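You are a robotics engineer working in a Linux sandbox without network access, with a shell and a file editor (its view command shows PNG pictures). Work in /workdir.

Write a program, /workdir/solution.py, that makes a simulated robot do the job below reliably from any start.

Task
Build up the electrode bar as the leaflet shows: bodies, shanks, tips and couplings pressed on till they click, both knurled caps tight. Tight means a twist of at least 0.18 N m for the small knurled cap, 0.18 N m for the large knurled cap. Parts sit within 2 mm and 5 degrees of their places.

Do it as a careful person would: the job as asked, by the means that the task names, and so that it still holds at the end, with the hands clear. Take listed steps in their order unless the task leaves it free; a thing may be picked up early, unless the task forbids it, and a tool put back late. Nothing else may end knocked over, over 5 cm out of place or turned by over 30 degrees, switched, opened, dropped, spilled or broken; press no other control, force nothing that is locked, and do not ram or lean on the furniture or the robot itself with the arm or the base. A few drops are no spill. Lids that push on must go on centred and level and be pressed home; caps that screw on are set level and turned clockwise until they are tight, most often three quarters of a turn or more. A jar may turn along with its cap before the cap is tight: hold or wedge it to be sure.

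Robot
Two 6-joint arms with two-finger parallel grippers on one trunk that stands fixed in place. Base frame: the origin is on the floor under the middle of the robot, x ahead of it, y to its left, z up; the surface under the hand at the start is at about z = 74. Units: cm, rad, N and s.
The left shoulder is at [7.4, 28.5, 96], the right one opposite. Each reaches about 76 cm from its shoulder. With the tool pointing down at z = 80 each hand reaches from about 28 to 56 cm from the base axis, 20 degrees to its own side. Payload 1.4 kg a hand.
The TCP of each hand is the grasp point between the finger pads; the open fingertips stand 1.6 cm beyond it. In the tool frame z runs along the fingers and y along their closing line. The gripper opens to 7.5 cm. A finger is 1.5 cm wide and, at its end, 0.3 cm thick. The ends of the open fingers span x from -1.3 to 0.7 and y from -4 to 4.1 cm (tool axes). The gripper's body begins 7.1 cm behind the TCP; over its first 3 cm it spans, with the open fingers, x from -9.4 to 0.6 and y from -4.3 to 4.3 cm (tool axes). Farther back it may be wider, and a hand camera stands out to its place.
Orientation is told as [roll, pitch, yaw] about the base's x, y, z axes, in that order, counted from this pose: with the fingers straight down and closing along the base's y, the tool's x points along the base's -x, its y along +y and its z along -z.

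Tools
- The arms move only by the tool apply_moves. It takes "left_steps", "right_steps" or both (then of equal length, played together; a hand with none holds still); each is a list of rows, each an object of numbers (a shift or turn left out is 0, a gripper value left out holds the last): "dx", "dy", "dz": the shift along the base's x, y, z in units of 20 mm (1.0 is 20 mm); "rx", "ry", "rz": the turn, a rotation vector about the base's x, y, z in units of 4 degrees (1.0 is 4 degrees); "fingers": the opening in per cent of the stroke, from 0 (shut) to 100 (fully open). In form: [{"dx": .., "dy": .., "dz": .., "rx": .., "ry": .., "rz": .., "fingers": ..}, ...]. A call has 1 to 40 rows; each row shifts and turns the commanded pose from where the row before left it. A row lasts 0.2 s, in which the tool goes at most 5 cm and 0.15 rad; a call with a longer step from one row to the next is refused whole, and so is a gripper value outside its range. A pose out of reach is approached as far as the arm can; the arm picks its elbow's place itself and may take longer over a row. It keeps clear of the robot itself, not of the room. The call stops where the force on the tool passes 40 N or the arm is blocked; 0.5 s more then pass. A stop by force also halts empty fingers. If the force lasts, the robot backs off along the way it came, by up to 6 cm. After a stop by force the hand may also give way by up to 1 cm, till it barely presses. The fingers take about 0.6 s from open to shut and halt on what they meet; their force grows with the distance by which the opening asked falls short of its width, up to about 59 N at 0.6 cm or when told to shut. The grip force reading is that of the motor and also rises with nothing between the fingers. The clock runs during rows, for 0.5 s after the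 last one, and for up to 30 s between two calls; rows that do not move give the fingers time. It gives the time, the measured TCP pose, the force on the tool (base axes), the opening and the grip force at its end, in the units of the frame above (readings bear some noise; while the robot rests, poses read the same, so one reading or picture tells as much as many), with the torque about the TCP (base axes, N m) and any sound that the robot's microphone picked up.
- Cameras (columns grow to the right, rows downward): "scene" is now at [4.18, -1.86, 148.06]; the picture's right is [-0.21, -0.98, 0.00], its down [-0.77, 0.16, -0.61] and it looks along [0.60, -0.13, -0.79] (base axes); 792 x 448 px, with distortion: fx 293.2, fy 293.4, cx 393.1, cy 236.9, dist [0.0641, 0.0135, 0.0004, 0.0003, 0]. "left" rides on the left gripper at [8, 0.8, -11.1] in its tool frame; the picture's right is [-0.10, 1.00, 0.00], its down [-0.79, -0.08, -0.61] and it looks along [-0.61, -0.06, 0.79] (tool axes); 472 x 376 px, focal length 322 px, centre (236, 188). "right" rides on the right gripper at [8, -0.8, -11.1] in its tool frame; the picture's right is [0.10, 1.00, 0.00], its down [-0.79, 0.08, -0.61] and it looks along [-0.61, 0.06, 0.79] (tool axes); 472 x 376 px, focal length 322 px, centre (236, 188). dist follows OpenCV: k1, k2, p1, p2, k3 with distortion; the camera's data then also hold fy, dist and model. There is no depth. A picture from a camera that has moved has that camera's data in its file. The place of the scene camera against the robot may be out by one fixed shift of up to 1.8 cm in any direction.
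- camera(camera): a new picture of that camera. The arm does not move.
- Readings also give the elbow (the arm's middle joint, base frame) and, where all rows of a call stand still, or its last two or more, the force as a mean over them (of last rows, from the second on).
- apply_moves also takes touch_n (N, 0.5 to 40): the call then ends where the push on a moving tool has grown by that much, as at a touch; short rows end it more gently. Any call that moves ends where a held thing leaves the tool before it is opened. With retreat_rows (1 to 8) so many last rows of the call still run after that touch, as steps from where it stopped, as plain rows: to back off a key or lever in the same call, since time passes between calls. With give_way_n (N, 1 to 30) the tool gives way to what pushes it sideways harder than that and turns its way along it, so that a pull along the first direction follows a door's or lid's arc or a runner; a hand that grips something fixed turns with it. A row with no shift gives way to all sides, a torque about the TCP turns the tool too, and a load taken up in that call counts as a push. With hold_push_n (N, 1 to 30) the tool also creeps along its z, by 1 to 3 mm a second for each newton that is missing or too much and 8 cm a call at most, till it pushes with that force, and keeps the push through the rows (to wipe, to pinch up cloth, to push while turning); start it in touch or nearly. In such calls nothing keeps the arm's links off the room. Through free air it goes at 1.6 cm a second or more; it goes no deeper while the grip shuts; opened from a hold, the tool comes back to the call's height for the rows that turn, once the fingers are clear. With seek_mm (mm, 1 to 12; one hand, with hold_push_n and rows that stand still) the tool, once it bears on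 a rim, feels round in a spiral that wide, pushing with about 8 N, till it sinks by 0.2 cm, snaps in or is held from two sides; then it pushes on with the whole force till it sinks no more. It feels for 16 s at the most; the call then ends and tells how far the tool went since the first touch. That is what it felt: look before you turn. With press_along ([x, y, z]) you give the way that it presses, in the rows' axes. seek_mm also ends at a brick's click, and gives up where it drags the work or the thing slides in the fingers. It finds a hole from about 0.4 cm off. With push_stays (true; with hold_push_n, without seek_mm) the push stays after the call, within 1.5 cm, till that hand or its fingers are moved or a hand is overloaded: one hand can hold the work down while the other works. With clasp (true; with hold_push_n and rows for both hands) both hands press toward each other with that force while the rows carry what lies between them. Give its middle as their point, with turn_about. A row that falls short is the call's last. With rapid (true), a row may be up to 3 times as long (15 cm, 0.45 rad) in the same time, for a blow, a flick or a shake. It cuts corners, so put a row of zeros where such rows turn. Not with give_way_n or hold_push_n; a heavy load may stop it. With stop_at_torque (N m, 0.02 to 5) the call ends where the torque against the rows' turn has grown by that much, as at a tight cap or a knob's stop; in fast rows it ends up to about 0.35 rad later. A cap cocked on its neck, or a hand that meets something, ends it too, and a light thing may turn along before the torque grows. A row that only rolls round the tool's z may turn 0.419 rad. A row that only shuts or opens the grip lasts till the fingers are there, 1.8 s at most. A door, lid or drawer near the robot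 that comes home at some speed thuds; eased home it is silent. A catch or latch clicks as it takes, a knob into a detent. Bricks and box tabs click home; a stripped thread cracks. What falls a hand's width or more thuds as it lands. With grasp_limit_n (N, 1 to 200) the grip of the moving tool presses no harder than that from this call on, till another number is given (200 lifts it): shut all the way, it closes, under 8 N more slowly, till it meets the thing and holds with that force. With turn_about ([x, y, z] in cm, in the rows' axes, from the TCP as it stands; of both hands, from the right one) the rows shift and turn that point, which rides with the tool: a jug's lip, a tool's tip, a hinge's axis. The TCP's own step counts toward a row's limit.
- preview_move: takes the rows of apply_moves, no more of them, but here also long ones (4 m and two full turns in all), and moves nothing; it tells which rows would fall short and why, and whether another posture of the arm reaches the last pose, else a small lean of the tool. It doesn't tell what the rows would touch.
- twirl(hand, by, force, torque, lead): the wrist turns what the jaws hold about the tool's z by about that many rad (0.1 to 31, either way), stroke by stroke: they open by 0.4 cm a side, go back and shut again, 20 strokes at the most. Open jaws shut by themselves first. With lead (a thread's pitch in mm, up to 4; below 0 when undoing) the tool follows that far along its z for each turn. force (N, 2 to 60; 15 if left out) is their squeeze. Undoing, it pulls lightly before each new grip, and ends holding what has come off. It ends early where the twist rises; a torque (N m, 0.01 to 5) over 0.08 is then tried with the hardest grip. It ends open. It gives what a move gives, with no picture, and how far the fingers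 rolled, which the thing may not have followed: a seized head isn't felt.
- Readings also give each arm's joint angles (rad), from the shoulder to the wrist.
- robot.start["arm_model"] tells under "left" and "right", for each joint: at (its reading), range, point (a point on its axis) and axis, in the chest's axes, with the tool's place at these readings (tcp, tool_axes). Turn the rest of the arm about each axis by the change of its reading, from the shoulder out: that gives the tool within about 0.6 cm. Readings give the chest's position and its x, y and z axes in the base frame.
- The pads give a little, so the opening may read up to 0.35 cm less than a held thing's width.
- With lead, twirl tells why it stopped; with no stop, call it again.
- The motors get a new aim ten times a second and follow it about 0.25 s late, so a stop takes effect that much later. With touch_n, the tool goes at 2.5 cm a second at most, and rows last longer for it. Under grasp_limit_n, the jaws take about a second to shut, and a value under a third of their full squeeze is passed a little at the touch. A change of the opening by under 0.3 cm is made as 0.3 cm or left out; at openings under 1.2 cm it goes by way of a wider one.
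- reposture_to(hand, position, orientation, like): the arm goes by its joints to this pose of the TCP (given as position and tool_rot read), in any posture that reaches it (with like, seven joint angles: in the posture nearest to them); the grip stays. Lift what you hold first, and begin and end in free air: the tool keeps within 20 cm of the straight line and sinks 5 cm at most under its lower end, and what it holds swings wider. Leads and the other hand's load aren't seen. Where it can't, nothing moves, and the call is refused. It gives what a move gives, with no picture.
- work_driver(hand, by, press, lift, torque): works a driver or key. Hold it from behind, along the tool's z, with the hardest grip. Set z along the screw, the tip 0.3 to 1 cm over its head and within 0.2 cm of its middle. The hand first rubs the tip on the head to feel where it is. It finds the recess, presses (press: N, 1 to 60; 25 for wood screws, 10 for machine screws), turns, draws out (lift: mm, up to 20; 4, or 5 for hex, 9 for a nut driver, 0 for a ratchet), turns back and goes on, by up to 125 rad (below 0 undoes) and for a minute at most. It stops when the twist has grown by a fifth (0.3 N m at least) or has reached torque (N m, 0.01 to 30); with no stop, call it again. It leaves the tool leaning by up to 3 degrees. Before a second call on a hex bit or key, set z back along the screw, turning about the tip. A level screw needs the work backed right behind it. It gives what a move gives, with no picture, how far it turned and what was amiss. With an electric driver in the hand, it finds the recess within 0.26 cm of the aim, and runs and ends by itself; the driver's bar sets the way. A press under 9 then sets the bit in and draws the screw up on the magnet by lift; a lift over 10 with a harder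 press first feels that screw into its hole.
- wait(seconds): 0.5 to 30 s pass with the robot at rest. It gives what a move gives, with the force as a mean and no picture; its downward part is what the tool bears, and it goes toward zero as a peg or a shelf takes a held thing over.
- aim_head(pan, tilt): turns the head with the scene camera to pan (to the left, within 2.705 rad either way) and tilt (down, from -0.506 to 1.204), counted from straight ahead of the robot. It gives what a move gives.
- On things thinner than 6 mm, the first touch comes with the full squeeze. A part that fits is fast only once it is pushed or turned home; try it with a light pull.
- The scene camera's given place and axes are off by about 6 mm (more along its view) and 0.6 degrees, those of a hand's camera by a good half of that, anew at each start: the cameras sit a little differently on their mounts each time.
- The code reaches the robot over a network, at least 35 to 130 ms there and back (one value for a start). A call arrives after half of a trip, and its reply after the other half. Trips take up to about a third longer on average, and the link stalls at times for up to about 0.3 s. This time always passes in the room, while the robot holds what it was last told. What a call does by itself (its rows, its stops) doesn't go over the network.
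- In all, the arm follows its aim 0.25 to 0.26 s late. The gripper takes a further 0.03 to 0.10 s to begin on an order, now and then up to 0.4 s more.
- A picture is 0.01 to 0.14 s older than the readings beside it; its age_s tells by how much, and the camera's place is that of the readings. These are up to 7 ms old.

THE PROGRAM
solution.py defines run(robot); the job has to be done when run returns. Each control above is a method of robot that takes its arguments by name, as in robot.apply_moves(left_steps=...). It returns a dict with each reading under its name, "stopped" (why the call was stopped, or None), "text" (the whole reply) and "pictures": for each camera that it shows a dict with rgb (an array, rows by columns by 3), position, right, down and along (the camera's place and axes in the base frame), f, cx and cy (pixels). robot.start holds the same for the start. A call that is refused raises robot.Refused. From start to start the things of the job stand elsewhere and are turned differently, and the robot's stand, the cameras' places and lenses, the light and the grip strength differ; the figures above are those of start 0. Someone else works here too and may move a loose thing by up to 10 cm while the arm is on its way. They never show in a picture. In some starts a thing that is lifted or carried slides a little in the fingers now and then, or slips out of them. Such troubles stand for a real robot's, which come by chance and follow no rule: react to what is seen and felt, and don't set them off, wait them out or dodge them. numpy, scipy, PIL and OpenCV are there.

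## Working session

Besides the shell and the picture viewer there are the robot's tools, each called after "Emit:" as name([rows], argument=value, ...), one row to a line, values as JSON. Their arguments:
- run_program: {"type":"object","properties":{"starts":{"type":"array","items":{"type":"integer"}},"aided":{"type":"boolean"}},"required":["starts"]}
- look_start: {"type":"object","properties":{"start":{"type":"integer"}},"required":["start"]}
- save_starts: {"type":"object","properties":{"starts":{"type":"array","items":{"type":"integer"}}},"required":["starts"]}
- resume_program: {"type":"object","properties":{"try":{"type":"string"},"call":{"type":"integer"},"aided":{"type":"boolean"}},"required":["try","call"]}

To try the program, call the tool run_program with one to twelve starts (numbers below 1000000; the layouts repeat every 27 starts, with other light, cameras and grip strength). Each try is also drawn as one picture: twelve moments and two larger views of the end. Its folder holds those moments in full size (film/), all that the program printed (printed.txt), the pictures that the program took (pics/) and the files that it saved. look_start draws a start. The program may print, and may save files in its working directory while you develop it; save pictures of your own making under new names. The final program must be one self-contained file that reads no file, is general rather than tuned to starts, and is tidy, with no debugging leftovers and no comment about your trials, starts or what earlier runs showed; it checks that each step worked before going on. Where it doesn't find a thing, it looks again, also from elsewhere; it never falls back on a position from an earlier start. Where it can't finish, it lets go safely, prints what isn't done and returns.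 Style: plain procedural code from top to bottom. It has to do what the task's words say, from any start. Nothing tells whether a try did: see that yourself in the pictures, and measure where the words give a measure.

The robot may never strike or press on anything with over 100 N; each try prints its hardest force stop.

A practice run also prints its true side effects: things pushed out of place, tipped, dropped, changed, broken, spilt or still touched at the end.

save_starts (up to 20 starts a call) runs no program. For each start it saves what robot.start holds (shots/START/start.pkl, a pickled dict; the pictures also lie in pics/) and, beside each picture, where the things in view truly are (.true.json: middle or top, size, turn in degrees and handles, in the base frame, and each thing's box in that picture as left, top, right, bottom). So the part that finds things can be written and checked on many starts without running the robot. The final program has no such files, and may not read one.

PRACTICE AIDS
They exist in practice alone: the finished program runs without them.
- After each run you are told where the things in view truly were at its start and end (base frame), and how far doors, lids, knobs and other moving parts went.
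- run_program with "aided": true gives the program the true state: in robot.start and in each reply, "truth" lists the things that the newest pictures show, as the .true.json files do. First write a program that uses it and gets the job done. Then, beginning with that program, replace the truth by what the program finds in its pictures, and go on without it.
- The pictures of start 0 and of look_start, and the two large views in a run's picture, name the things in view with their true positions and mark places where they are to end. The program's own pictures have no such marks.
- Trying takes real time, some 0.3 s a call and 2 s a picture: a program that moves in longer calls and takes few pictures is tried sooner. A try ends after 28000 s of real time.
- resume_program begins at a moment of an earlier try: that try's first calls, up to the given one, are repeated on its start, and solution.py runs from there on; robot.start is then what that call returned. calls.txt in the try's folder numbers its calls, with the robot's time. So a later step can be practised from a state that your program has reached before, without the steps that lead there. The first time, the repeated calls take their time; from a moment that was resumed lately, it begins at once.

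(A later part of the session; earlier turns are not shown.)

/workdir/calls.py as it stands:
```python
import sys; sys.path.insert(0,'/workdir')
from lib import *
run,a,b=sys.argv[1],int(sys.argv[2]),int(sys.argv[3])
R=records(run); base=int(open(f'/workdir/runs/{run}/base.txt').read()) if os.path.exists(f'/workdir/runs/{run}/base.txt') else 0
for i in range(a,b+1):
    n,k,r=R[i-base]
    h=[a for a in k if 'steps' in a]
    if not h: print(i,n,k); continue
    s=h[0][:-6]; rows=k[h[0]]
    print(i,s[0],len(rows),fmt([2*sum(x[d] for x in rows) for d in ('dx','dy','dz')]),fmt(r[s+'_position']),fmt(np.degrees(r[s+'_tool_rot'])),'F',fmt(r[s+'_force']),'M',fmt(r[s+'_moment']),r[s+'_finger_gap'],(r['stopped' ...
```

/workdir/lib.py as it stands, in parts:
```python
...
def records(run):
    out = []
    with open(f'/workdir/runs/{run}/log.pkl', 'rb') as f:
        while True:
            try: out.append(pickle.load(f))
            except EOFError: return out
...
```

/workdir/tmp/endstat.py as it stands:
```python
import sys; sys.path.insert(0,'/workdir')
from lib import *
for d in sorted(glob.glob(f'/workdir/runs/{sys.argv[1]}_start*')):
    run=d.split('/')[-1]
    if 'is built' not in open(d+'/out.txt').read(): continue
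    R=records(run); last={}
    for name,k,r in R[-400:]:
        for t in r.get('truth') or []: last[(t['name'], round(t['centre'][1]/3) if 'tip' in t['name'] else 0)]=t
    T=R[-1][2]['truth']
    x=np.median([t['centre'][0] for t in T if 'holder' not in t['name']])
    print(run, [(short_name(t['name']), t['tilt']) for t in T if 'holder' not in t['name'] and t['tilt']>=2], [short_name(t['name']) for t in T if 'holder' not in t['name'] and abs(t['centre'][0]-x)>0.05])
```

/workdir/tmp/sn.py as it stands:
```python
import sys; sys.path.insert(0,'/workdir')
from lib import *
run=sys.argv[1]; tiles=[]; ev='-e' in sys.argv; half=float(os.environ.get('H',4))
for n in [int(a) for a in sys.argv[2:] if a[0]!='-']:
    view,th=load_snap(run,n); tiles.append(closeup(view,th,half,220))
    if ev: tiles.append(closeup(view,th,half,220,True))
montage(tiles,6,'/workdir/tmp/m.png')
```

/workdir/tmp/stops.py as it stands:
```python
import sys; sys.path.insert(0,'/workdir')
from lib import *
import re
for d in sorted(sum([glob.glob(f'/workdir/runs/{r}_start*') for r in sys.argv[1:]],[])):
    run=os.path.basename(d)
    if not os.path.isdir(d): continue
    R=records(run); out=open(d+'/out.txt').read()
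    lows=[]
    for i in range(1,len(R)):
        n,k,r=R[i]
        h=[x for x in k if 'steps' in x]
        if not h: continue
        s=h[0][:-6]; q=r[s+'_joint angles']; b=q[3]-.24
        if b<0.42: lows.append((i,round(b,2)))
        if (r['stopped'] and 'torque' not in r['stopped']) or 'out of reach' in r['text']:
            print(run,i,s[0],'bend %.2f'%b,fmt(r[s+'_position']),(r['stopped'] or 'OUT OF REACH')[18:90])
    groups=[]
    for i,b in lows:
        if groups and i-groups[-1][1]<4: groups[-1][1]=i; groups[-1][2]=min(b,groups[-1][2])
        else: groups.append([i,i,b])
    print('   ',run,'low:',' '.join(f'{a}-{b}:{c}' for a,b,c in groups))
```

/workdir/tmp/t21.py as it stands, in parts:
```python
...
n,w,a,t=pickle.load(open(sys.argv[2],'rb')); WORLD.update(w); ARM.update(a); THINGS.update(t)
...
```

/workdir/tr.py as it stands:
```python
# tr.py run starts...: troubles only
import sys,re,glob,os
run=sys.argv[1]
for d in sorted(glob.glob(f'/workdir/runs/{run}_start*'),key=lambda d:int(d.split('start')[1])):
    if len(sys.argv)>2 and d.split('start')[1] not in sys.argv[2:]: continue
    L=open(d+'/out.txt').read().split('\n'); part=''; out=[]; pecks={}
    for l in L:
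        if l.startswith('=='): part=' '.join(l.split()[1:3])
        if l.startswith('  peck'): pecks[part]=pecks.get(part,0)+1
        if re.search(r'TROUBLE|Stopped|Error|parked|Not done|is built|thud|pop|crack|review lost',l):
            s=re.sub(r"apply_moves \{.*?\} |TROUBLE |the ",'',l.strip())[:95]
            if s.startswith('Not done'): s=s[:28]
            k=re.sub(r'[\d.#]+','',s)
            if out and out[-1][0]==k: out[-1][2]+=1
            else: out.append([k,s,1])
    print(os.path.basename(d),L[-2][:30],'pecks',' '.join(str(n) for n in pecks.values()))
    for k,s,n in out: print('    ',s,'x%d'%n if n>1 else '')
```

```bash
cd /workdir && cp -r src src_049 && python3 tr.py 049 && python3 tmp/endstat.py 049 && python3 tmp/stops.py 049; for d in runs/049_start*; do echo $d $(tail -1 $d/out.txt) $(grep -E "built|Not done|Stopped" $d/out.txt); done
```

```text
049_start81 real 1352 cpu 82 pecks 2 9 9 1 3 1 2 2 2 2 8 3 2 3 2 5
     The electrode bar is built. 
049_start84 real 1205 cpu 70 pecks 4 3 1 10 1 1 2 2 2 4 3 5 2 2 2 2
     !! #868 t=1416.0 ['heard: pop'] 
     The electrode bar is built. 
049_start85 real 1171 cpu 75 pecks 1 2 1 4 5 1 2 2 2 3 2 2 2 2 2 2
     stopped in row 7 (left hand): held thing left tool; commanded pose is now measured one 110 
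     left hand has no clear way 925 
     The electrode bar is built. 
049_start89 real 1351 cpu 82 pecks 3 3 2 4 1 5 2 2 2 5 4 3 2 2 3 2
     stopped in row 5 (right hand): held thing left tool; commanded pose is now measured one 809 
     !! #923 t=1501.8 ['heard: pop'] 
     red coupling didn't click 1134 
     The electrode bar is built. 
049_start90 real 1278 cpu 79 pecks 3 2 2 3 2 1 2 2 2 2 2 4 2 2 2 2
     The electrode bar is built. 
049_start93 real 1131 cpu 65 pecks 2 3 1 4 1 1 2 2 2 2 2 3 3 3 2 2
     The electrode bar is built. 
049_start94 real 1158 cpu 62 pecks 2 1 1 1 2 1 2 2 2 4 3 3 7 2 2 2
     The electrode bar is built. 
049_start95 real 1181 cpu 69 pecks 1 1 1 4 1 1 2 2 4 4 3 3 2 2 2 2
     large bush isn't between fingers 232 
     review lost large bush T[5.44 0.62 -0.00 t0/0] #236 
     !! #910 t=1512.0 ['heard: pop'] 
     The electrode bar is built. 
049_start96 real 1301 cpu 71 pecks 5 2 1 1 1 1 2 2 2 6 3 4 2 2 2 3
     stopped in row 5 (left hand): held thing left tool; commanded pose is now measured one 726 
     second tip isn't between fingers 925 
     review lost second tip T[-8.85 -2.60 0.03 t0/0] #929 
     red coupling didn't click 1147 
     The electrode bar is built. 
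049_start99 real 1232 cpu 77 pecks 1 1 2 3 3 1 2 2 2 8 3 3 2 2 3 2
     fingers didn't close on large pin 331 
     stopped in row 7 (left hand): held thing left tool; commanded pose is now measured one 695 
     review lost blue coupling T[5.36 -3.04 -0.01 t90/90] #698 
     The electrode bar is built. 
049_start100 real 1335 cpu 90 pecks 1 12 1 1 1 4 2 2 2 2 2 8 3 2 2 2
     stopped in row 6 (left hand): held thing left tool; commanded pose is now measured one 379 x3
     The electrode bar is built. 
049_start115 real 1437 cpu 84 pecks 2 1 9 2 1 3 2 2 3 7 5 8 2 2 2 2
     small body isn't between fingers 113 
     review lost small body T[0.34 5.25 -0.02 t90/90] #117 
     The electrode bar is built. 
049_start100 [('tip', 2)] []
049_start115 [] []
049_start81 [('tip', 3), ('tip', 2)] []
049_start84 [] []
049_start85 [('tip', 3)] []
049_start89 [('tip', 6)] ['tip', 'red coupling']
049_start90 [] []
049_start93 [] []
049_start94 [('tip', 2)] []
049_start95 [('blue coupling', 2), ('red coupling', 2)] []
049_start96 [('tip', 2)] []
049_start99 [] []
049_start100 379 l bend 1.66 (36.4 7.57 83.0) left hand): the held thing left the tool; the commanded pose is now the 
049_start100 758 l bend 0.47 (56.7 13.2 79.0) left hand): the held thing left the tool; the commanded pose is now the 
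049_start100 948 l bend 0.92 (55.6 7.21 86.0) left hand): the held thing left the tool; the commanded pose is now the 
049_start100 1153 r bend 1.14 (47.9 -14.5 80.3) right hand): the force on the tool passed its limit at 40 N (the reading
    049_start100 low: 
    049_start115 low: 912-913:0.39 930-931:0.4 1188-1190:0.36
    049_start81 low: 21-22:0.4
    049_start84 low: 739-751:0.26
049_start85 110 l bend 0.95 (41.7 -21.9 83.7) left hand): the held thing left the tool; the commanded pose is now the 
    049_start85 low: 
049_start89 809 r bend 1.70 (32.2 3.57 79.8) right hand): the held thing left the tool; the commanded pose is now the
    049_start89 low: 5-8:0.34
    049_start90 low: 
049_start93 953 r bend 1.23 (48.1 -19.5 80.4) right hand): the force on the tool passed its limit at 40 N (the reading
    049_start93 low: 644-645:0.4
    049_start94 low: 
    049_start95 low: 5-8:0.39
049_start96 726 l bend 0.62 (61.2 7.61 77.3) left hand): the held thing left the tool; the commanded pose is now the 
049_start96 1053 l bend 0.66 (53.0 13.0 79.9) left hand): the force on the tool passed its limit at 40 N (the readings
049_start96 1143 r bend 0.52 (52.9 -14.4 80.7) right hand): the arm was blocked; the commanded pose is now the measured
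    049_start96 low: 305-308:0.35
049_start99 695 l bend 0.73 (55.0 14.2 85.0) left hand): the held thing left the tool; the commanded pose is now the 
    049_start99 low: 
runs/049_start100 real 1335 cpu 90 The electrode bar is built.
runs/049_start115 real 1437 cpu 84 The electrode bar is built.
runs/049_start81 real 1352 cpu 82 The electrode bar is built.
runs/049_start84 real 1205 cpu 70 The electrode bar is built.
runs/049_start85 real 1171 cpu 75 The electrode bar is built.
runs/049_start89 real 1351 cpu 82 The electrode bar is built.
runs/049_start90 real 1278 cpu 79 The electrode bar is built.
runs/049_start93 real 1131 cpu 65 The electrode bar is built.
runs/049_start94 real 1158 cpu 62 The electrode bar is built.
runs/049_start95 real 1181 cpu 69 The electrode bar is built.
runs/049_start96 real 1301 cpu 71 The electrode bar is built.
runs/049_start99 real 1232 cpu 77 The electrode bar is built.
```

```bash
cd /workdir && cat tmp/endstat.py; grep -n "== first tip" -A75 runs/049_start89/out.txt | cut -c1-220
```

```text
import sys; sys.path.insert(0,'/workdir')
from lib import *
for d in sorted(glob.glob(f'/workdir/runs/{sys.argv[1]}_start*')):
    run=d.split('/')[-1]
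    if 'is built' not in open(d+'/out.txt').read(): continue
    R=records(run); last={}
    for name,k,r in R[-400:]:
        for t in r.get('truth') or []: last[(t['name'], round(t['centre'][1]/3) if 'tip' in t['name'] else 0)]=t
    T=R[-1][2]['truth']
    x=np.median([t['centre'][0] for t in T if 'holder' not in t['name']])
    print(run, [(short_name(t['name']), t['tilt']) for t in T if 'holder' not in t['name'] and t['tilt']>=2], [short_name(t['name']) for t in T if 'holder' not in t['name'] and abs(t['centre'][0]-x)>0.05])
304:== first tip t 1434.0
305-  examine (75.1 24.1 75.1) fit 1.00 seen 1.00 lead 1.00 T[0.33 0.12 0.03 t0/0] #887
306-  plan 8.4 l s55 l1.5 c5.0 yaw-28 -> l s55 l1.5 c3.4 yaw-0 
307-  take 0.99 0.97 (-0.20 -0.01 0.10) T[0.13 0.12 0.13 t0/0] #891
308-  #894 shut 1.94 err (-0.02 0.07 0.11) 0.3deg gap 1.74
309-  held 0.83 (-0.02 0.01 0.05) -0.4deg T[0.18 0.03 0.19 t0/0] #896 
310-  plan 1.2 l sinf l0.0 cinf yaw-28 -> l sinf l0.0 c1.2 yaw-1 
311-  no sighting
312-  seat (0.00 0.00 0.00) (0.00 0.00)
313-  held 0.92 (0.03 -0.01 -0.06) 0.2deg T[0.00 0.02 -0.03 t0/1] #900 
314-  peck 0.98 (0.01 0.60) from (0.00 -0.01 1.54) to (0.31 -0.15 0.65) F (0.40 0.10 9.30)
315-  held 0.91 (0.00 0.00 0.01) 1.8deg T[0.05 0.01 0.01 t1/1] #909 
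316-  peck 0.98 (0.00 0.00) from (0.03 -0.03 1.35) to (-0.12 -0.01 0.25) F (-1.30 0.60 10.5)
317-  in (-0.12 -0.01 0.25) F (-1.30 0.60 10.5)
318-  left T[-0.12 0.00 -0.57 t0/10]
319-  over (0.53 0.49 0.34 0.51 0.24 0.23) 1.00 (0.04 0.08 -0.02) T[-0.12 0.00 -0.57 t0/10] #920
320-   !! #923 t=1501.8 apply_moves {'grasp_limit_n': 200} ['heard: pop']
321-  #923 shut 1.94 err (0.12 -0.16 0.03) 0.5deg gap 1.88
322-  lever 4.4 reach 53.8
323-  press 10 (-1.10 -0.20 8.60) (-0.01 -0.01 0.04) moved (-0.10 0.13 -0.32)
324-   !! #925 t=1507.0 apply_moves {} ['heard: snap']
325-  press 15 (-0.10 -0.40 13.9) (-0.10 -0.09 -0.02) moved (-0.17 0.17 -0.45)
326-  press 19 (-2.30 2.10 16.9) (-0.17 -0.11 -0.01) moved (-0.24 0.23 -0.60)
327-  press 23 (0.10 0.00 20.3) (-0.12 -0.10 -0.03) moved (-0.45 0.36 -0.88)
328-   !! #928 t=1512.9 apply_moves {} ['heard: snap']
329-  press 27 (1.20 0.70 23.7) (-0.23 -0.26 0.00) moved (-0.51 0.40 -1.23)
330-  left T[-0.02 0.10 -0.07 t0/6]
331-== second tip t 1518.6
332-  examine (41.5 -16.1 75.1) fit 1.00 seen 1.00 lead 1.00 T[-0.07 0.01 0.04 t0/0] #937
333-  plan 0.4 r s10 l1.5 c0.0 yaw112 -> r s10 l1.5 c0.4 yaw-0 
334-  take 1.00 0.87 (-0.02 0.01 0.11) T[-0.09 0.02 0.15 t0/0] #941
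335-  #944 shut 1.94 err (-0.08 -0.03 -0.03) 0.5deg gap 1.88
336-  held 0.80 (0.02 -0.00 0.05) -0.3deg T[-0.12 0.07 0.14 t0/0] #946 
337-  plan 0.4 r sinf l0.0 c0.0 yaw22 -> r sinf l0.0 c0.4 yaw-0 
338-  seat (0.05 -0.07 0.08) (-0.18 -0.09)
339-  held 0.87 (-0.04 0.01 0.13) -0.4deg T[-0.01 -0.05 0.02 t0/0] #949 
340-  peck 0.98 (0.05 0.53) from (-0.01 0.03 1.57) to (0.13 0.17 0.62) F (-3.00 -1.00 8.60)
341-  held 0.90 (-0.08 0.01 0.13) 0.0deg T[0.08 -0.02 -0.09 t0/0] #956 
342-  peck 0.98 (0.05 -0.07) from (-0.01 0.02 1.54) to (0.08 0.03 0.00) F (0.90 -0.30 9.80)
343-  in (0.08 0.03 0.00) F (0.90 -0.30 9.80)
344-  lever 0.5 reach 48.9
345-  press 10 (-1.10 0.20 8.90) (-0.03 0.05 -0.02) moved (0.01 -0.00 -0.01)
346-  press 15 (-3.70 -0.50 13.1) (0.03 0.03 0.02) moved (-0.04 -0.02 -0.23)
347-   !! #964 t=1572.7 apply_moves {} ['heard: snap']
348-  press 19 (-0.10 0.40 16.6) (-0.02 0.07 0.03) moved (-0.04 -0.01 -0.68)
349-  left T[-0.08 0.00 0.03 t0/0]
350-== blue coupling t 1577.2
351-  examine (42.4 28.5 75.0) fit 0.99 seen 1.00 lead 0.23 T[0.26 0.16 -0.02 t90/90] #973
352-  plan 5.2 l s90 l2.2 c0.2 yaw-46 -> l s90 l2.2 c0.2 yaw-120 (42.0 9.00 75.0)
353-  take 0.99 1.00 (-0.08 0.08 0.11) T[0.18 0.25 0.09 t90/90] #977
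354-  #980 shut 1.96 err (-0.12 -0.05 -0.22) 0.4deg gap 1.85
355-  held 0.89 (-0.04 -0.00 -0.07) -0.5deg T[0.17 0.23 0.10 t89/90] #982 
356-  plan 5.4 l sinf l0.0 c0.0 yaw-46 -> l sinf l0.0 c0.6 yaw-120 (42.0 9.00 75.0)
357-  held 0.85 (-0.00 0.00 0.00) -0.1deg T[0.09 0.10 -0.02 t90/91] #985 
358-  #988 down err (0.03 -0.04 -0.01) 0.3deg gap 1.85
359-  examine (41.4 9.28 75.0) fit 0.94 seen 1.00 lead 0.22 T[-0.07 0.08 -0.02 t90/90] #995
360-  plan 2.6 l s55 l3.0 c1.1 yaw-120 -> l s55 l3.0 c1.5 yaw-90 
361-  take 0.99 0.97 (-0.02 0.03 0.02) T[-0.09 0.12 -0.00 t90/90] #999
362-  #1003 shut 1.96 err (0.14 0.04 -0.07) 0.5deg gap 1.82
363-  held 0.85 (0.03 0.00 -0.06) -0.2deg T[-0.06 0.19 0.05 t90/91] #1005 
364-  plan 0.9 l sinf l0.0 c0.4 yaw-120 -> l sinf l0.0 c0.9 yaw-91 
365-  seat (-0.02 0.04 0.02) (0.21 -0.50)
366-  held 0.83 (0.01 -0.00 -0.02) 0.4deg T[0.11 0.18 0.02 t1/1] #1009 
367-  peck 1.35 (0.58 0.04) from (-0.08 0.03 1.80) to (0.18 -0.03 1.10) F (3.00 -0.50 10.6)
368-  held 0.81 (-0.03 0.01 0.04) -1.0deg T[0.04 0.15 0.14 t1/1] #1020 
369-  peck 1.35 (-0.02 0.04) from (0.05 -0.05 2.02) to (0.03 -0.00 1.11) F (-1.00 0.00 10.4)
370-  held 0.76 (0.01 -0.00 -0.01) 0.3deg T[0.06 0.19 0.06 t1/1] #1027 
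371-  peck 1.35 (-0.02 0.08) from (-0.06 -0.04 1.80) to (-0.09 0.34 0.23) F (3.10 -0.50 9.30)
372-  in (-0.09 0.34 0.23) F (3.10 -0.50 9.30)
373-  left T[0.12 0.10 -0.49 t0/2]
374-  over (0.48 0.53 0.48 0.78 0.64 0.47 0.43) 0.73 (0.05 -0.00 0.00) T[0.12 0.10 -0.49 t0/2] #1040
375-  #1045 shut 1.96 err (0.02 0.00 -0.00) 0.0deg gap 1.85
376-  lever 4.3 reach 51.8
377-  press 10 (-3.00 1.40 9.40) (-0.07 -0.01 -0.03) moved (-0.08 0.04 -0.19)
378-  press 15 (-0.40 0.90 14.4) (-0.11 0.03 -0.04) moved (-0.16 0.05 -0.31)
379-  press 19 (0.70 0.40 17.2) (-0.14 0.04 0.08) moved (-0.20 0.08 -0.44)
```

```bash
cd /workdir && grep -n "== red coupling" -A70 runs/049_start89/out.txt | cut -c1-220
```

```text
384:== red coupling t 1711.2
385-  examine (65.6 -8.84 75.0) fit 0.95 seen 1.00 lead 0.18 T[0.14 -0.24 -0.02 t90/90] #1059
386-  plan 7.3 r s125 l2.5 c1.8 yaw56 -> r s125 l2.5 c0.7 yaw90 (42.0 -24.0 75.0)
387-  take 0.96 0.92 (-0.17 0.18 -0.03) T[-0.02 -0.05 -0.05 t91/90] #1063
388-  #1066 shut 1.96 err (-0.02 -0.01 0.13) 0.3deg gap 1.82
389-  held 0.91 (0.05 0.01 0.07) -1.1deg T[0.09 -0.04 0.06 t90/90] #1068 
390-  plan 5.2 r sinf l0.0 c0.6 yaw56 -> r sinf l0.0 c0.3 yaw90 (42.0 -24.0 75.0)
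391-  held 0.81 (-0.03 0.00 0.05) -0.3deg T[-0.13 0.11 -0.07 t90/91] #1072 
392-  #1075 down err (-0.11 0.03 -0.09) 0.1deg gap 1.82
393-  examine (41.8 -24.1 75.0) fit 0.98 seen 1.00 lead 0.25 T[-0.24 -0.04 -0.02 t90/90] #1082
394-  plan 2.6 r s55 l3.0 c1.1 yaw90 -> r s55 l3.0 c1.5 yaw-0 
395-  take 0.98 0.90 (-0.01 0.03 -0.01) T[-0.24 -0.01 -0.03 t90/90] #1086
396-  #1090 shut 1.96 err (0.06 0.02 0.11) 0.3deg gap 1.85
397-  held 0.86 (-0.00 0.01 0.05) -0.1deg T[-0.18 0.08 -0.02 t90/90] #1092 
398-  plan 0.9 r sinf l0.0 c0.4 yaw90 -> r sinf l0.0 c0.9 yaw-0 
399-  seat (0.05 -0.06 -0.05) (0.10 0.04)
400-  held 0.86 (0.01 -0.00 0.01) 0.6deg T[0.01 -0.03 -0.01 t1/1] #1095 
401-  peck 1.35 (0.06 0.54) from (-0.04 -0.05 1.92) to (0.35 0.23 0.95) F (1.30 0.70 8.30)
402-  held 0.82 (0.02 -0.00 -0.01) 0.5deg T[-0.03 -0.03 -0.02 t1/2] #1104 
403-  peck 1.35 (0.05 -0.06) from (-0.01 -0.03 1.87) to (-0.38 -0.04 0.41) F (2.80 0.60 7.70)
404-  in (-0.38 -0.04 0.41) F (2.80 0.60 7.70)
405-  left T[-0.11 0.00 -1.09 t0/0]
406-  over (0.41 0.44 0.43 0.54 0.61 0.94 0.68) 0.68 (0.02 0.00 0.01) T[-0.11 0.00 -1.09 t0/0] #1117
407-  #1122 shut 1.96 err (-0.00 0.06 -0.03) 0.2deg gap 1.88
408-  lever 0.2 reach 48.0
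409-  press 10 (-1.20 -0.50 6.00) (-0.01 0.03 0.03) moved (-0.14 -0.06 -0.72)
410-  press 15 (0.20 -0.50 10.8) (0.00 0.06 0.01) moved (-0.20 0.02 -0.89)
411-  press 19 (2.40 -0.20 15.8) (-0.02 0.11 0.05) moved (-0.19 0.01 -1.07)
412-  press 23 (-0.50 0.00 18.0) (-0.05 0.07 0.04) moved (-0.20 -0.02 -1.22)
413-  press 27 (3.40 -0.50 20.0) (-0.01 0.40 0.03) moved (-0.36 -0.06 -1.62)
414-  press 30 (-1.60 -0.80 23.2) (0.03 0.28 0.01) moved (-0.41 -0.06 -1.71)
415-  press 33 (-0.90 -1.90 25.1) (0.08 0.05 0.05) moved (-0.45 -0.07 -1.80)
416-  press 36 (2.80 0.30 27.5) (0.06 0.18 0.03) moved (-0.53 -0.07 -2.06)
417-  left T[-0.11 0.00 -0.19 t0/1]
418-  TROUBLE the red coupling didn't click 1134
419-  over (0.57 0.87 0.93 0.42 0.33 0.33 0.31) 1.00 (0.01 -0.05 0.08) T[-0.11 0.00 -0.19 t0/1] #1135
420-  over (0.68 0.79 0.90 0.46 0.42 0.30 0.29) 1.00 (0.01 0.03 0.04) T[-0.11 0.00 -0.19 t0/1] #1138
421-  #1141 shut 1.96 err (-0.03 -0.06 0.11) 0.1deg gap 1.85
422-  lever 0.2 reach 47.9
423-  press 10 (1.40 0.90 8.70) (-0.01 0.11 0.02) moved (-0.05 0.02 -0.21)
424-   !! #1143 t=1864.4 apply_moves {} ['heard: snap']
425-  press 15 (-0.10 0.00 12.4) (0.05 0.16 -0.02) moved (-0.10 0.02 -0.46)
426-  press 19 (-1.70 -0.60 15.8) (0.13 0.15 -0.04) moved (-0.14 0.01 -0.57)
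427-  press 23 (2.10 0.10 20.8) (0.10 0.35 -0.04) moved (-0.13 0.03 -0.65)
428-  left T[-0.01 0.00 0.01 t0/1]
429-The electrode bar is built.
430-== end t 1877.1 clicks 8
431-  end small body T[0.03 0.00 -0.03 t0/0]
432-  end large body T[-0.03 0.00 -0.03 t0/0]
433-  end small bush 
434-  end large bush 
435-  end small pin T[0.03 0.00 -0.02 t0/0]
436-  end large pin T[-0.03 0.00 -0.02 t0/0]
437-  end small cap T[0.03 0.00 0.39 t0/0]
438-  end large cap T[-0.03 0.00 0.39 t0/0]
439-  end long tube 
440-  end short tube 
441-  end long shank T[0.08 0.00 -0.03 t0/0]
442-  end short shank T[-0.07 0.00 -0.03 t0/0]
443-  end first tip T[-0.02 0.10 -0.07 t0/6]
444-  end second tip T[-0.07 0.00 0.03 t0/0]
445-  end blue coupling T[0.12 0.10 0.01 t0/1]
446-  end red coupling T[-0.01 0.00 0.01 t0/1]
447-real 1351 cpu 82
```

```bash
cd /workdir && cat tmp/tipstat.py; python3 tmp/tipstat.py 037 047 048 049 | cut -c1-200; grep -n "def square_up" -A22 src_048/p7_act.py
```

```text
import re,glob,sys
rows=[]
for f in sorted(glob.glob('/workdir/runs/03[37]_start*/out.txt')+glob.glob('/workdir/runs/047_start*/out.txt')):
    for sec in re.split(r'\n== ', open(f).read())[1:]:
        name=sec.split(' t ')[0]
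        if not name.endswith('tip'): continue
        left=re.findall(r'left T\[(.*?) t\d+/(\d+)\]',sec)
        pr=re.findall(r'press (\d+) \((.*?)\) \((.*?)\) moved \((.*?)\)',sec); lev=re.findall(r'lever (\S+) reach (\S+)',sec); pl=re.findall(r'-> (\w s\S+)',sec); pl0=re.findall(r'plan \S+ (\w s\S+ l\S+)',sec)
        if left and pr: rows.append((int(left[-1][1]), f.split('/')[-2], name, [l[1] for l in left], pl0[0], lev[-1], pr[-1]))
import collections; print(collections.Counter(r[0] for r in rows))
for r in sorted(rows,reverse=True)[:14]: print(*r)
for r in sorted(rows)[:8]: print(*r)
Counter({1: 19, 0: 15, 2: 11, 3: 3, 4: 1})
4 037_start18 first tip ['4'] l s0 l1.5 ('4.3', '45.0') ('15', '-0.40 0.00 13.6', '-0.02 0.24 0.01', '-0.01 -0.08 -0.42')
3 047_start31 second tip ['4', '3'] l s30 l1.5 ('0.1', '46.5') ('19', '-1.00 -0.70 16.1', '0.03 -0.16 0.03', '-0.23 0.10 -0.71')
3 047_start27 second tip ['3'] r s0 l1.5 ('4.4', '43.1') ('15', '-2.80 -0.30 10.9', '-0.02 0.12 0.02', '-0.01 0.00 -0.54')
3 033_start16 first tip ['3'] r s0 l1.5 ('3.6', '45.7') ('15', '-0.60 0.50 12.5', '-0.02 0.01 -0.02', '-0.02 0.04 -0.45')
2 047_start62 first tip ['3', '3', '2'] l snan l1.7 ('8.3', '57.0') ('10', '-0.30 0.70 9.50', '-0.04 0.04 -0.07', '-0.07 -0.13 -0.50')
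2 047_start61 first tip ['2', '2'] l s-12 l1.5 ('4.2', '49.4') ('15', '-0.60 0.80 12.3', '-0.04 -0.09 0.01', '-0.27 -0.07 -0.51')
2 047_start41 second tip ['2'] r s0 l1.5 ('4.5', '48.0') ('15', '1.20 0.30 13.8', '-0.02 0.07 0.04', '-0.03 -0.04 -0.47')
2 037_start42 first tip ['2'] l s20 l1.5 ('3.7', '51.2') ('15', '-1.60 0.90 13.5', '-0.19 -0.22 -0.04', '-0.09 0.02 -0.48')
2 037_start37 first tip ['2'] l s0 l1.5 ('3.6', '47.4') ('15', '0.40 0.30 14.4', '-0.08 -0.04 -0.06', '-0.08 0.01 -0.41')
2 037_start30 second tip ['2'] r s0 l1.5 ('4.1', '42.9') ('15', '-0.80 -0.40 12.7', '-0.02 -0.13 -0.01', '-0.06 -0.01 -0.43')
2 037_start30 first tip ['2', '2'] r s40 l1.5 ('4.3', '53.0') ('19', '1.40 -2.60 15.9', '0.17 0.08 0.03', '-0.28 -0.02 -1.15')
2 037_start28 second tip ['2'] r s0 l1.5 ('4.6', '43.1') ('15', '-0.20 -0.30 11.7', '-0.02 -0.14 -0.02', '-0.01 -0.03 -0.48')
2 033_start6 first tip ['1', '2'] l s30 l1.5 ('0.1', '50.5') ('15', '-2.00 -0.70 12.3', '0.11 -0.11 0.00', '-0.02 -0.10 -0.68')
2 033_start13 second tip ['2'] r s0 l1.5 ('4.2', '46.4') ('15', '-1.90 -1.40 12.1', '-0.02 -0.02 -0.01', '-0.04 -0.02 -0.52')
0 033_start12 first tip ['0'] l s20 l1.5 ('4.1', '49.0') ('15', '2.80 -1.70 14.2', '0.05 -0.23 0.04', '-0.12 0.05 -0.57')
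0 033_start13 first tip ['2', '0'] l s30 l1.5 ('0.2', '47.4') ('15', '0.90 0.20 12.5', '-0.14 0.07 0.01', '-0.06 0.11 -0.66')
0 033_start14 first tip ['1', '0'] l s30 l1.5 ('4.3', '54.7') ('19', '2.00 0.90 16.9', '-0.01 0.06 0.00', '-0.22 -0.15 -0.93')
0 033_start14 second tip ['0'] r s10 l1.5 ('0.3', '47.7') ('19', '0.70 0.80 16.8', '-0.03 0.08 0.01', '0.02 -0.01 -0.60')
0 033_start4 first tip ['10', '0'] l s0 l1.5 ('0.2', '47.0') ('30', '-0.60 0.80 25.0', '-0.07 -0.23 0.01', '-0.22 0.05 -1.19')
0 033_start6 second tip ['0'] r s0 l1.5 ('4.4', '42.9') ('15', '0.90 0.00 13.1', '0.02 -0.03 -0.04', '-0.01 0.01 -0.48')
0 037_start19 first tip ['5', '0'] l s30 l1.5 ('0.2', '47.3') ('19', '1.50 -0.70 15.0', '0.00 -0.08 -0.04', '-0.11 -0.08 -0.84')
0 037_start37 second tip ['0'] l s30 l1.5 ('8.0', '57.1') ('15', '0.90 0.20 14.9', '-0.16 -0.03 -0.02', '-0.16 0.08 -0.54')
```

```bash
cd /workdir && cat > tmp/tipstat.py <<'E'
import re,glob,sys,collections
rows=[]
for f in sorted(sum((glob.glob(f'/workdir/runs/{r}_start*/out.txt') for r in sys.argv[1:]),[])):
    for sec in re.split(r'\n== ', open(f).read())[1:]:
        name=sec.split(' t ')[0]
        if not name.endswith('tip'): continue
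        left=re.findall(r'left T\[(.*?) t\d+/(\d+)\]',sec)
        pr=re.findall(r'press (\d+) \((.*?)\) \((.*?)\) moved \((.*?)\)',sec); lev=re.findall(r'lever (\S+) reach (\S+)',sec); pl0=re.findall(r'plan \S+ (\w s\S+ l\S+)',sec)
        held=re.findall(r'held \S+ \(.*?\) \S+ T\[.*? t(\d+)/(\d+)\]',sec)
        if left and pr: rows.append((int(left[-1][1]), f.split('/')[-2], name, [l[1] for l in left], pl0[-1], lev[-1], 'held', held[-1], len(held), pr[-1]))
print('in hand', sorted(collections.Counter(r[0] for r in rows if len(r[3])==1).items()))
print('regrip', sorted(collections.Counter(r[0] for r in rows if len(r[3])>1).items()))
for r in sorted(rows,reverse=True)[:14]: print(*r)
print()
for r in sorted(rows,reverse=True):
    if len(r[3])>1: print(*r)
E
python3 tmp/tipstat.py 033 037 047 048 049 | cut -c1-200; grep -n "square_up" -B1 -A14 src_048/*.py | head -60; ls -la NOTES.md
```

```text
in hand [(0, 21), (1, 21), (2, 8), (3, 3), (4, 1)]
regrip [(0, 9), (1, 19), (2, 9), (3, 2), (6, 1)]
6 049_start89 first tip ['10', '6'] l sinf l0.0 ('4.4', '53.8') held ('1', '1') 3 ('27', '1.20 0.70 23.7', '-0.23 -0.26 0.00', '-0.51 0.40 -1.23')
4 037_start18 first tip ['4'] l sinf l0.0 ('4.3', '45.0') held ('1', '1') 4 ('15', '-0.40 0.00 13.6', '-0.02 0.24 0.01', '-0.01 -0.08 -0.42')
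3 049_start85 first tip ['3'] l sinf l0.0 ('0.1', '46.8') held ('0', '1') 3 ('15', '-0.80 0.80 12.5', '0.03 -0.05 -0.01', '-0.00 0.04 -0.43')
3 049_start81 first tip ['3', '3'] r sinf l0.0 ('0.1', '50.5') held ('1', '1') 3 ('19', '1.40 0.60 15.6', '-0.09 0.24 0.05', '-0.10 -0.04 -0.85')
3 047_start31 second tip ['4', '3'] l sinf l0.0 ('0.1', '46.5') held ('1', '1') 3 ('19', '-1.00 -0.70 16.1', '0.03 -0.16 0.03', '-0.23 0.10 -0.71')
3 047_start27 second tip ['3'] r sinf l0.0 ('4.4', '43.1') held ('1', '0') 3 ('15', '-2.80 -0.30 10.9', '-0.02 0.12 0.02', '-0.01 0.00 -0.54')
3 033_start16 first tip ['3'] r sinf l0.0 ('3.6', '45.7') held ('1', '1') 3 ('15', '-0.60 0.50 12.5', '-0.02 0.01 -0.02', '-0.02 0.04 -0.45')
2 049_start96 second tip ['2', '2'] l sinf l0.0 ('4.1', '50.7') held ('0', '2') 3 ('15', '-0.50 -1.10 12.5', '0.23 -0.29 -0.01', '-0.24 -0.03 -0.64')
2 049_start94 first tip ['3', '2'] l sinf l0.0 ('0.1', '47.0') held ('1', '1') 8 ('19', '-2.10 1.20 15.7', '-0.19 -0.18 -0.01', '-0.11 0.11 -0.68')
2 049_start81 second tip ['2'] r sinf l0.0 ('3.4', '42.9') held ('0', '2') 4 ('15', '-1.40 -0.30 11.6', '-0.05 0.10 -0.02', '-0.03 -0.01 -0.51')
2 049_start100 first tip ['2', '2'] l sinf l0.0 ('0.2', '47.4') held ('0', '1') 5 ('19', '-1.40 0.50 16.2', '-0.14 -0.15 -0.03', '-0.11 0.07 -0.78')
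2 048_start57 first tip ['0', '1', '2', '2'] r sinf l0.0 ('4.2', '50.1') held ('1', '1') 6 ('15', '2.20 0.00 13.2', '0.07 -0.14 0.02', '-0.07 -0.22 -0.40')
2 048_start55 first tip ['1', '2'] l sinf l0.0 ('4.2', '50.0') held ('0', '1') 3 ('15', '-0.60 -0.60 12.8', '0.02 -0.15 0.02', '-0.13 -0.24 -0.56')
2 047_start62 first tip ['3', '3', '2'] l sinf l0.0 ('8.3', '57.0') held ('1', '2') 7 ('10', '-0.30 0.70 9.50', '-0.04 0.04 -0.07', '-0.07 -0.13 -0.50')

6 049_start89 first tip ['10', '6'] l sinf l0.0 ('4.4', '53.8') held ('1', '1') 3 ('27', '1.20 0.70 23.7', '-0.23 -0.26 0.00', '-0.51 0.40 -1.23')
3 049_start81 first tip ['3', '3'] r sinf l0.0 ('0.1', '50.5') held ('1', '1') 3 ('19', '1.40 0.60 15.6', '-0.09 0.24 0.05', '-0.10 -0.04 -0.85')
3 047_start31 second tip ['4', '3'] l sinf l0.0 ('0.1', '46.5') held ('1', '1') 3 ('19', '-1.00 -0.70 16.1', '0.03 -0.16 0.03', '-0.23 0.10 -0.71')
2 049_start96 second tip ['2', '2'] l sinf l0.0 ('4.1', '50.7') held ('0', '2') 3 ('15', '-0.50 -1.10 12.5', '0.23 -0.29 -0.01', '-0.24 -0.03 -0.64')
2 049_start94 first tip ['3', '2'] l sinf l0.0 ('0.1', '47.0') held ('1', '1') 8 ('19', '-2.10 1.20 15.7', '-0.19 -0.18 -0.01', '-0.11 0.11 -0.68')
2 049_start100 first tip ['2', '2'] l sinf l0.0 ('0.2', '47.4') held ('0', '1') 5 ('19', '-1.40 0.50 16.2', '-0.14 -0.15 -0.03', '-0.11 0.07 -0.78')
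2 048_start57 first tip ['0', '1', '2', '2'] r sinf l0.0 ('4.2', '50.1') held ('1', '1') 6 ('15', '2.20 0.00 13.2', '0.07 -0.14 0.02', '-0.07 -0.22 -0.40')
2 048_start55 first tip ['1', '2'] l sinf l0.0 ('4.2', '50.0') held ('0', '1') 3 ('15', '-0.60 -0.60 12.8', '0.02 -0.15 0.02', '-0.13 -0.24 -0.56')
2 047_start62 first tip ['3', '3', '2'] l sinf l0.0 ('8.3', '57.0') held ('1', '2') 7 ('10', '-0.30 0.70 9.50', '-0.04 0.04 -0.07', '-0.07 -0.13 -0.50')
2 047_start61 first tip ['2', '2'] l sinf l0.0 ('4.2', '49.4') held ('1', '0') 3 ('15', '-0.60 0.80 12.3', '-0.04 -0.09 0.01', '-0.27 -0.07 -0.51')
2 037_start30 first tip ['2', '2'] r sinf l0.0 ('4.3', '53.0') held ('1', '2') 3 ('19', '1.40 -2.60 15.9', '0.17 0.08 0.03', '-0.28 -0.02 -1.15')
2 033_start6 first tip ['1', '2'] l sinf l0.0 ('0.1', '50.5') held ('1', '1') 3 ('15', '-2.00 -0.70 12.3', '0.11 -0.11 0.00', '-0.02 -0.10 -0.68')
1 049_start99 second tip ['1', '1'] r sinf l0.0 ('0.3', '48.2') held ('1', '1') 3 ('19', '-1.70 -1.20 15.6', '0.16 -0.21 -0.02', '-0.14 -0.14 -0.68')
1 049_start93 second tip ['4', '1'] l sinf l0.0 ('0.5', '44.1') held ('0', '1') 4 ('19', '1.00 -0.90 14.9', '-0.01 -0.02 -0.01', '-0.11 -0.03 -0.76')
1 049_start90 first tip ['1', '1'] l sinf l0.0 ('3.8', '49.4') held ('1', '0') 3 ('19', '1.30 0.40 16.6', '-0.10 -0.29 0.01', '-0.23 0.10 -0.74')
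1 049_start85 second tip ['2', '1'] l sinf l0.0 ('0.7', '46.1') held ('0', '1') 3 ('15', '0.20 0.90 12.7', '-0.03 -0.09 0.01', '-0.05 -0.04 -0.62')
1 048_start86 second tip ['11', '1'] l sinf l0.0 ('4.5', '51.8') held ('2', '8') 4 ('19', '1.20 -0.40 15.3', '0.09 -0.02 0.03', '-0.25 0.15 -1.10')
1 048_start71 first tip ['2', '1'] r sinf l0.0 ('0.3', '47.0') held ('1', '2') 3 ('15', '-0.70 0.10 14.7', '-0.16 -0.17 -0.01', '-0.10 0.28 -0.54')
1 048_start64 second tip ['1', '1'] l sinf l0.0 ('0.2', '46.2') held ('0', '1') 4 ('15', '-2.30 -0.70 12.6', '0.03 -0.13 0.01', '-0.15 0.13 -0.74')
1 048_start46 first tip ['2', '1'] l sinf l0.0 ('0.1', '47.1') held ('1', '1') 3 ('15', '-1.40 0.10 11.6', '0.16 0.00 -0.02', '-0.07 0.05 -0.64')
1 047_start61 second tip ['5', '1'] l sinf l0.0 ('3.7', '52.7') held ('1', '1') 4 ('19', '1.60 1.00 16.3', '-0.09 -0.11 -0.01', '-0.23 -0.15 -1.00')
1 047_start56 second tip ['1', '1'] l sinf l0.0 ('0.3', '42.8') held ('2', '1') 6 ('19', '0.80 -0.80 15.0', '0.06 0.01 0.02', '-0.09 -0.05 -0.77')
1 047_start56 first tip ['1', '1'] r sinf l0.0 ('0.2', '50.2') held ('1', '1') 3 ('15', '-1.60 -0.10 12.0', '0.03 0.07 0.02', '-0.12 0.06 -0.72')
1 047_start41 first tip ['1', '1'] r sinf l0.0 ('4.2', '54.3') held ('0', '1') 3 ('15', '-1.10 -1.00 12.6', '-0.03 0.00 -0.01', '-0.29 0.13 -0.73')
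1 047_start40 first tip ['1', '1'] l sinf l0.0 ('0.1', '47.2') held ('1', '2') 3 ('15', '-0.80 0.60 13.0', '-0.13 0.09 0.00', '-0.18 -0.11 -0.65')
1 047_start36 first tip ['1', '1'] l sinf l0.0 ('0.1', '49.4') held ('0', '0') 3 ('15', '-1.40 0.50 13.3', '-0.09 -0.13 -0.04', '-0.14 0.02 -0.67')
1 047_start27 first tip ['1', '1'] r sinf l0.0 ('0.2', '50.6') held ('1', '0') 3 ('19', '1.70 1.20 15.4', '-0.03 0.10 -0.04', '-0.03 0.03 -0.92')
1 037_start44 first tip ['3', '1'] r sinf l0.0 ('0.1', '47.0') held ('1', '1') 3 ('15', '0.10 -0.40 13.9', '-0.15 -0.22 0.01', '-0.21 0.04 -0.49')
1 037_start42 second tip ['3', '1'] l sinf l0.0 ('4.0', '50.7') held ('0', '1') 3 ('15', '1.20 0.70 14.2', '0.13 -0.07 0.02', '-0.26 -0.10 -0.62')
1 037_start28 first tip ['2', '1'] l sinf l0.0 ('4.3', '50.0') held ('1', '2') 3 ('19', '-1.60 0.20 16.1', '0.11 -0.28 0.01', '-0.19 -0.31 -0.69')
1 033_start0 first tip ['1', '1'] r sinf l0.0 ('0.1', '50.8') held ('1', '0') 3 ('19', '1.00 0.80 16.0', '-0.01 0.14 -0.03', '-0.16 0.13 -0.90')
0 049_start84 first tip ['1', '0'] r sinf l0.0 ('4.1', '52.2') held ('0', '0') 3 ('23', '-2.00 0.60 18.6', '-0.02 -0.06 -0.02', '-0.28 0.11 -1.30')
0 049_start115 second tip ['2', '0'] l sinf l0.0 ('4.1', '52.6') held ('1', '1') 3 ('19', '1.00 0.00 15.5', '-0.07 0.00 -0.02', '-0.24 -0.15 -0.97')
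0 048_start63 second tip ['1', '0'] r sinf l0.0 ('4.3', '52.7') held ('1', '1') 4 ('19', '1.70 1.20 15.6', '-0.08 0.09 -0.05', '-0.43 0.15 -0.93')
0 048_start63 first tip ['0', '0'] l sinf l0.0 ('0.2', '49.5') held ('1', '1') 3 ('19', '1.50 -0.50 15.7', '-0.03 -0.15 0.01', '-0.18 -0.04 -0.71')
0 047_start39 second tip ['1', '1', '0'] l sinf l0.0 ('0.3', '44.6') held ('2', '2') 3 ('15', '0.10 0.00 12.5', '-0.04 0.06 0.04', '-0.13 0.01 -0.49')
0 037_start19 first tip ['5', '0'] l sinf l0.0 ('0.2', '47.3') held ('1', '2') 3 ('19', '1.50 -0.70 15.0', '0.00 -0.08 -0.04', '-0.11 -0.08 -0.84')
0 033_start4 first tip ['10', '0'] l sinf l0.0 ('0.2', '47.0') held ('1', '1') 4 ('30', '-0.60 0.80 25.0', '-0.07 -0.23 0.01', '-0.22 0.05 -1.19')
0 033_start14 first tip ['1', '0'] l sinf l0.0 ('4.3', '54.7') held ('0', '0') 3 ('19', '2.00 0.90 16.9', '-0.01 0.06 0.00', '-0.22 -0.15 -0.93')
0 033_start13 first tip ['2', '0'] l sinf l0.0 ('0.2', '47.4') held ('0', '2') 8 ('15', '0.90 0.20 12.5', '-0.14 0.07 0.01', '-0.06 0.11 -0.66')
src_048/p7_act.py-365-    WORLD['popped'] = False
src_048/p7_act.py:366:    if 'tip' in thing['name']: square_up(thing)  #D
src_048/p7_act.py-367-
src_048/p7_act.py-368-
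src_048/p7_act.py-369-def advance(thing):
src_048/p7_act.py-370-    """Does the next thing that a part needs."""
src_048/p7_act.py-371-    if thing['state'] == 'lost':
src_048/p7_act.py-372-        find_again(thing)
src_048/p7_act.py-373-    elif thing['state'] == 'set':
src_048/p7_act.py-374-        for step in {'press': [press], 'screw': [check, screw], None: [check]}[STEPS[thing['name']][3]]:
src_048/p7_act.py-375-            step(thing)
src_048/p7_act.py-376-        thing['state'] = 'mounted'
src_048/p7_act.py-377-    elif thing['state'] == 'loose' and not thing['examined']:
src_048/p7_act.py-378-        examine(thing)
src_048/p7_act.py-379-    else:
src_048/p7_act.py-380-        leg = plan(thing, seat_of(thing['name']), holder_of(thing))
-rw-r--r-- 1 agent agent 1479 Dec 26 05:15 NOTES.md
```

```bash
cd /workdir && python3 tmp/sn.py 049_start89 909 920 && python3 calls.py 049_start89 910 932 | cut -c1-220
```

```text
910 l 4 (-0.52 -0.68 -0.76) (51.6 2.79 87.2) (0.92 -55.9 -0.57) F (-1.50 1.70 -0.30) M (0.01 -0.03 0.02) 1.74 
911 l 8 (-0.01 0.30 -1.80) (51.8 2.97 86.5) (0.57 -56.5 0.00) F (-3.30 2.50 3.80) M (0.01 0.08 -0.03) 1.71 
912 l 11 (-2.58 1.48 -3.34) (51.7 2.95 86.3) (0.92 -56.1 -0.63) F (0.90 -0.30 5.20) M (0.08 -0.09 -0.01) 1.71 
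913 l 10 (-2.22 1.26 -2.87) (51.5 2.91 86.1) (0.97 -55.7 -1.03) F (-1.30 0.60 10.5) M (-0.02 -0.18 0.02) 1.71 
914 l 10 (4.65 -2.70 6.66) (51.8 2.98 86.4) (0.92 -56.2 -0.63) F (1.10 -1.50 0.70) M (0.09 0.06 0.06) 1.71 
915 l 1 (0.00 0.00 0.00) (51.8 2.90 86.4) (0.92 -56.2 -0.74) F (-2.30 0.90 1.60) M (0.02 -0.04 0.04) 3.11 
916 l 4 (-2.89 -0.02 2.51) (49.0 2.72 88.3) (0.92 -56.5 -0.97) F (1.90 -1.90 -0.30) M (-0.04 -0.02 -0.08) 3.11 
917 camera {'camera': 'left'}
918 l 11 (3.20 1.15 0.45) (52.1 4.09 89.3) (1.72 -20.5 -41.2) F (1.40 0.00 0.20) M (0.03 -0.01 0.05) 3.11 
919 l 2 (-0.08 0.22 -0.37) (52.0 4.22 88.9) (1.43 -19.9 -41.0) F (-0.30 -0.30 0.60) M (0.03 -0.02 0.00) 3.11 
920 camera {'camera': 'left'}
921 l 3 (0.31 -0.88 -2.02) (52.3 3.58 87.1) (1.78 -19.9 -41.4) F (3.80 -1.00 1.40) M (0.00 0.07 -0.07) 3.11 
922 l 5 (0.49 -0.60 -1.15) (52.6 2.93 85.7) (1.49 -20.2 -41.3) F (-7.20 3.10 0.20) M (0.01 0.01 0.00) 3.11 
923 l 1 (0.00 0.00 0.00) (52.8 2.96 85.8) (1.72 -20.7 -41.2) F (2.30 -1.60 1.90) M (0.07 -0.03 -0.01) 1.88 
924 l 12 (-2.33 1.68 -4.22) (52.7 3.09 85.4) (1.83 -20.2 -41.2) F (-1.10 -0.20 8.60) M (-0.01 -0.01 0.04) 1.88 
925 l 8 (-1.40 0.82 -2.05) (52.6 3.12 85.3) (1.78 -20.0 -41.2) F (-0.10 -0.40 13.9) M (-0.10 -0.09 -0.02) 1.88 
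926 l 7 (-1.18 0.69 -1.54) (52.5 3.13 85.2) (1.72 -19.5 -41.2) F (-2.30 2.10 16.9) M (-0.17 -0.11 -0.01) 1.88 
927 l 7 (-1.22 0.71 -1.45) (52.3 3.26 84.9) (1.60 -19.1 -41.3) F (0.10 0.00 20.3) M (-0.12 -0.10 -0.03) 1.88 
928 l 7 (-1.26 0.73 -1.36) (52.3 3.32 84.5) (1.60 -18.6 -41.3) F (1.20 0.70 23.7) M (-0.23 -0.26 0.00) 1.88 
929 l 14 (7.13 -4.16 9.9) (52.8 3.10 85.3) (1.78 -20.0 -41.2) F (5.90 -3.80 -0.40) M (0.02 -0.05 0.02) 1.88 
930 l 1 (0.00 0.00 0.00) (52.6 3.22 85.1) (1.60 -19.4 -41.1) F (1.30 -1.10 0.80) M (0.03 -0.02 -0.01) 3.19 
931 l 4 (-0.62 1.01 3.79) (51.7 4.00 88.2) (1.60 -18.9 -40.9) F (-1.30 0.80 -0.60) M (-0.01 -0.04 0.04) 3.19 
932 camera {'camera': 'left'}
```

View /workdir/tmp/m.png

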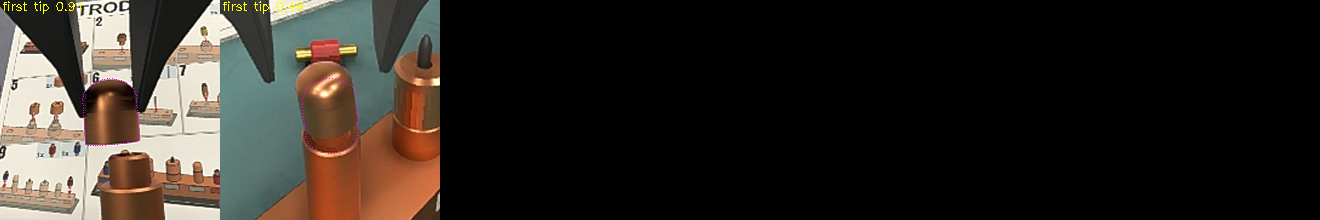

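```bash
cd /workdir && grep -n "def square_up" -A25 -r dev_*.py src_048 | head -40; grep -rl "square" runs/048*/out.txt | head -3; grep -h "square" runs/048*/out.txt | head -30; python3 - <<'E'
from lib import *
R=records('049_start89')
for n in (900,909,917,920,932,937):
    for t in R[n][2].get('truth') or []:
        if 'tip' in t['name'] and t['centre'][1]>0 and t['centre'][2]>80 or 'long copper' in t['name']: print(n, {k:v for k,v in t.items() if k in('name','centre','tilt','turn','yaw','up','axis')})
print(t)
E
```

```text
900 {'name': 'long copper shank', 'centre': [53.0, 3.2, 80.4], 'yaw': 137.0, 'tilt': 0}
900 {'name': 'domed welding tip', 'centre': [53.0, 3.3, 86.5], 'yaw': -70.0, 'tilt': 1}
909 {'name': 'long copper shank', 'centre': [53.0, 3.2, 80.4], 'yaw': 137.0, 'tilt': 0}
909 {'name': 'domed welding tip', 'centre': [53.4, 3.7, 85.8], 'yaw': -69.0, 'tilt': 1}
917 {'name': 'long copper shank', 'centre': [53.0, 3.2, 80.4], 'yaw': 137.0, 'tilt': 0}
917 {'name': 'domed welding tip', 'centre': [53.2, 3.2, 84.9], 'yaw': -70.0, 'tilt': 10}
920 {'name': 'long copper shank', 'centre': [53.0, 3.2, 80.4], 'yaw': 137.0, 'tilt': 0}
920 {'name': 'domed welding tip', 'centre': [53.2, 3.2, 84.9], 'yaw': -70.0, 'tilt': 10}
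932 {'name': 'long copper shank', 'centre': [53.0, 3.2, 80.4], 'yaw': 137.0, 'tilt': 0}
932 {'name': 'domed welding tip', 'centre': [53.1, 3.1, 84.4], 'yaw': -71.0, 'tilt': 6}
937 {'name': 'long copper shank', 'centre': [53.0, 3.2, 80.4], 'yaw': 137.0, 'tilt': 0}
937 {'name': 'domed welding tip', 'centre': [53.1, 3.1, 84.4], 'yaw': -71.0, 'tilt': 6}
{'name': 'red water coupling', 'centre': [65.5, -8.6, 75.0], 'size': [2.0, 2.0, 4.8], 'yaw': -130.0, 'tilt': 90, 'foot_top_z': [74.0, 76.0]}
```

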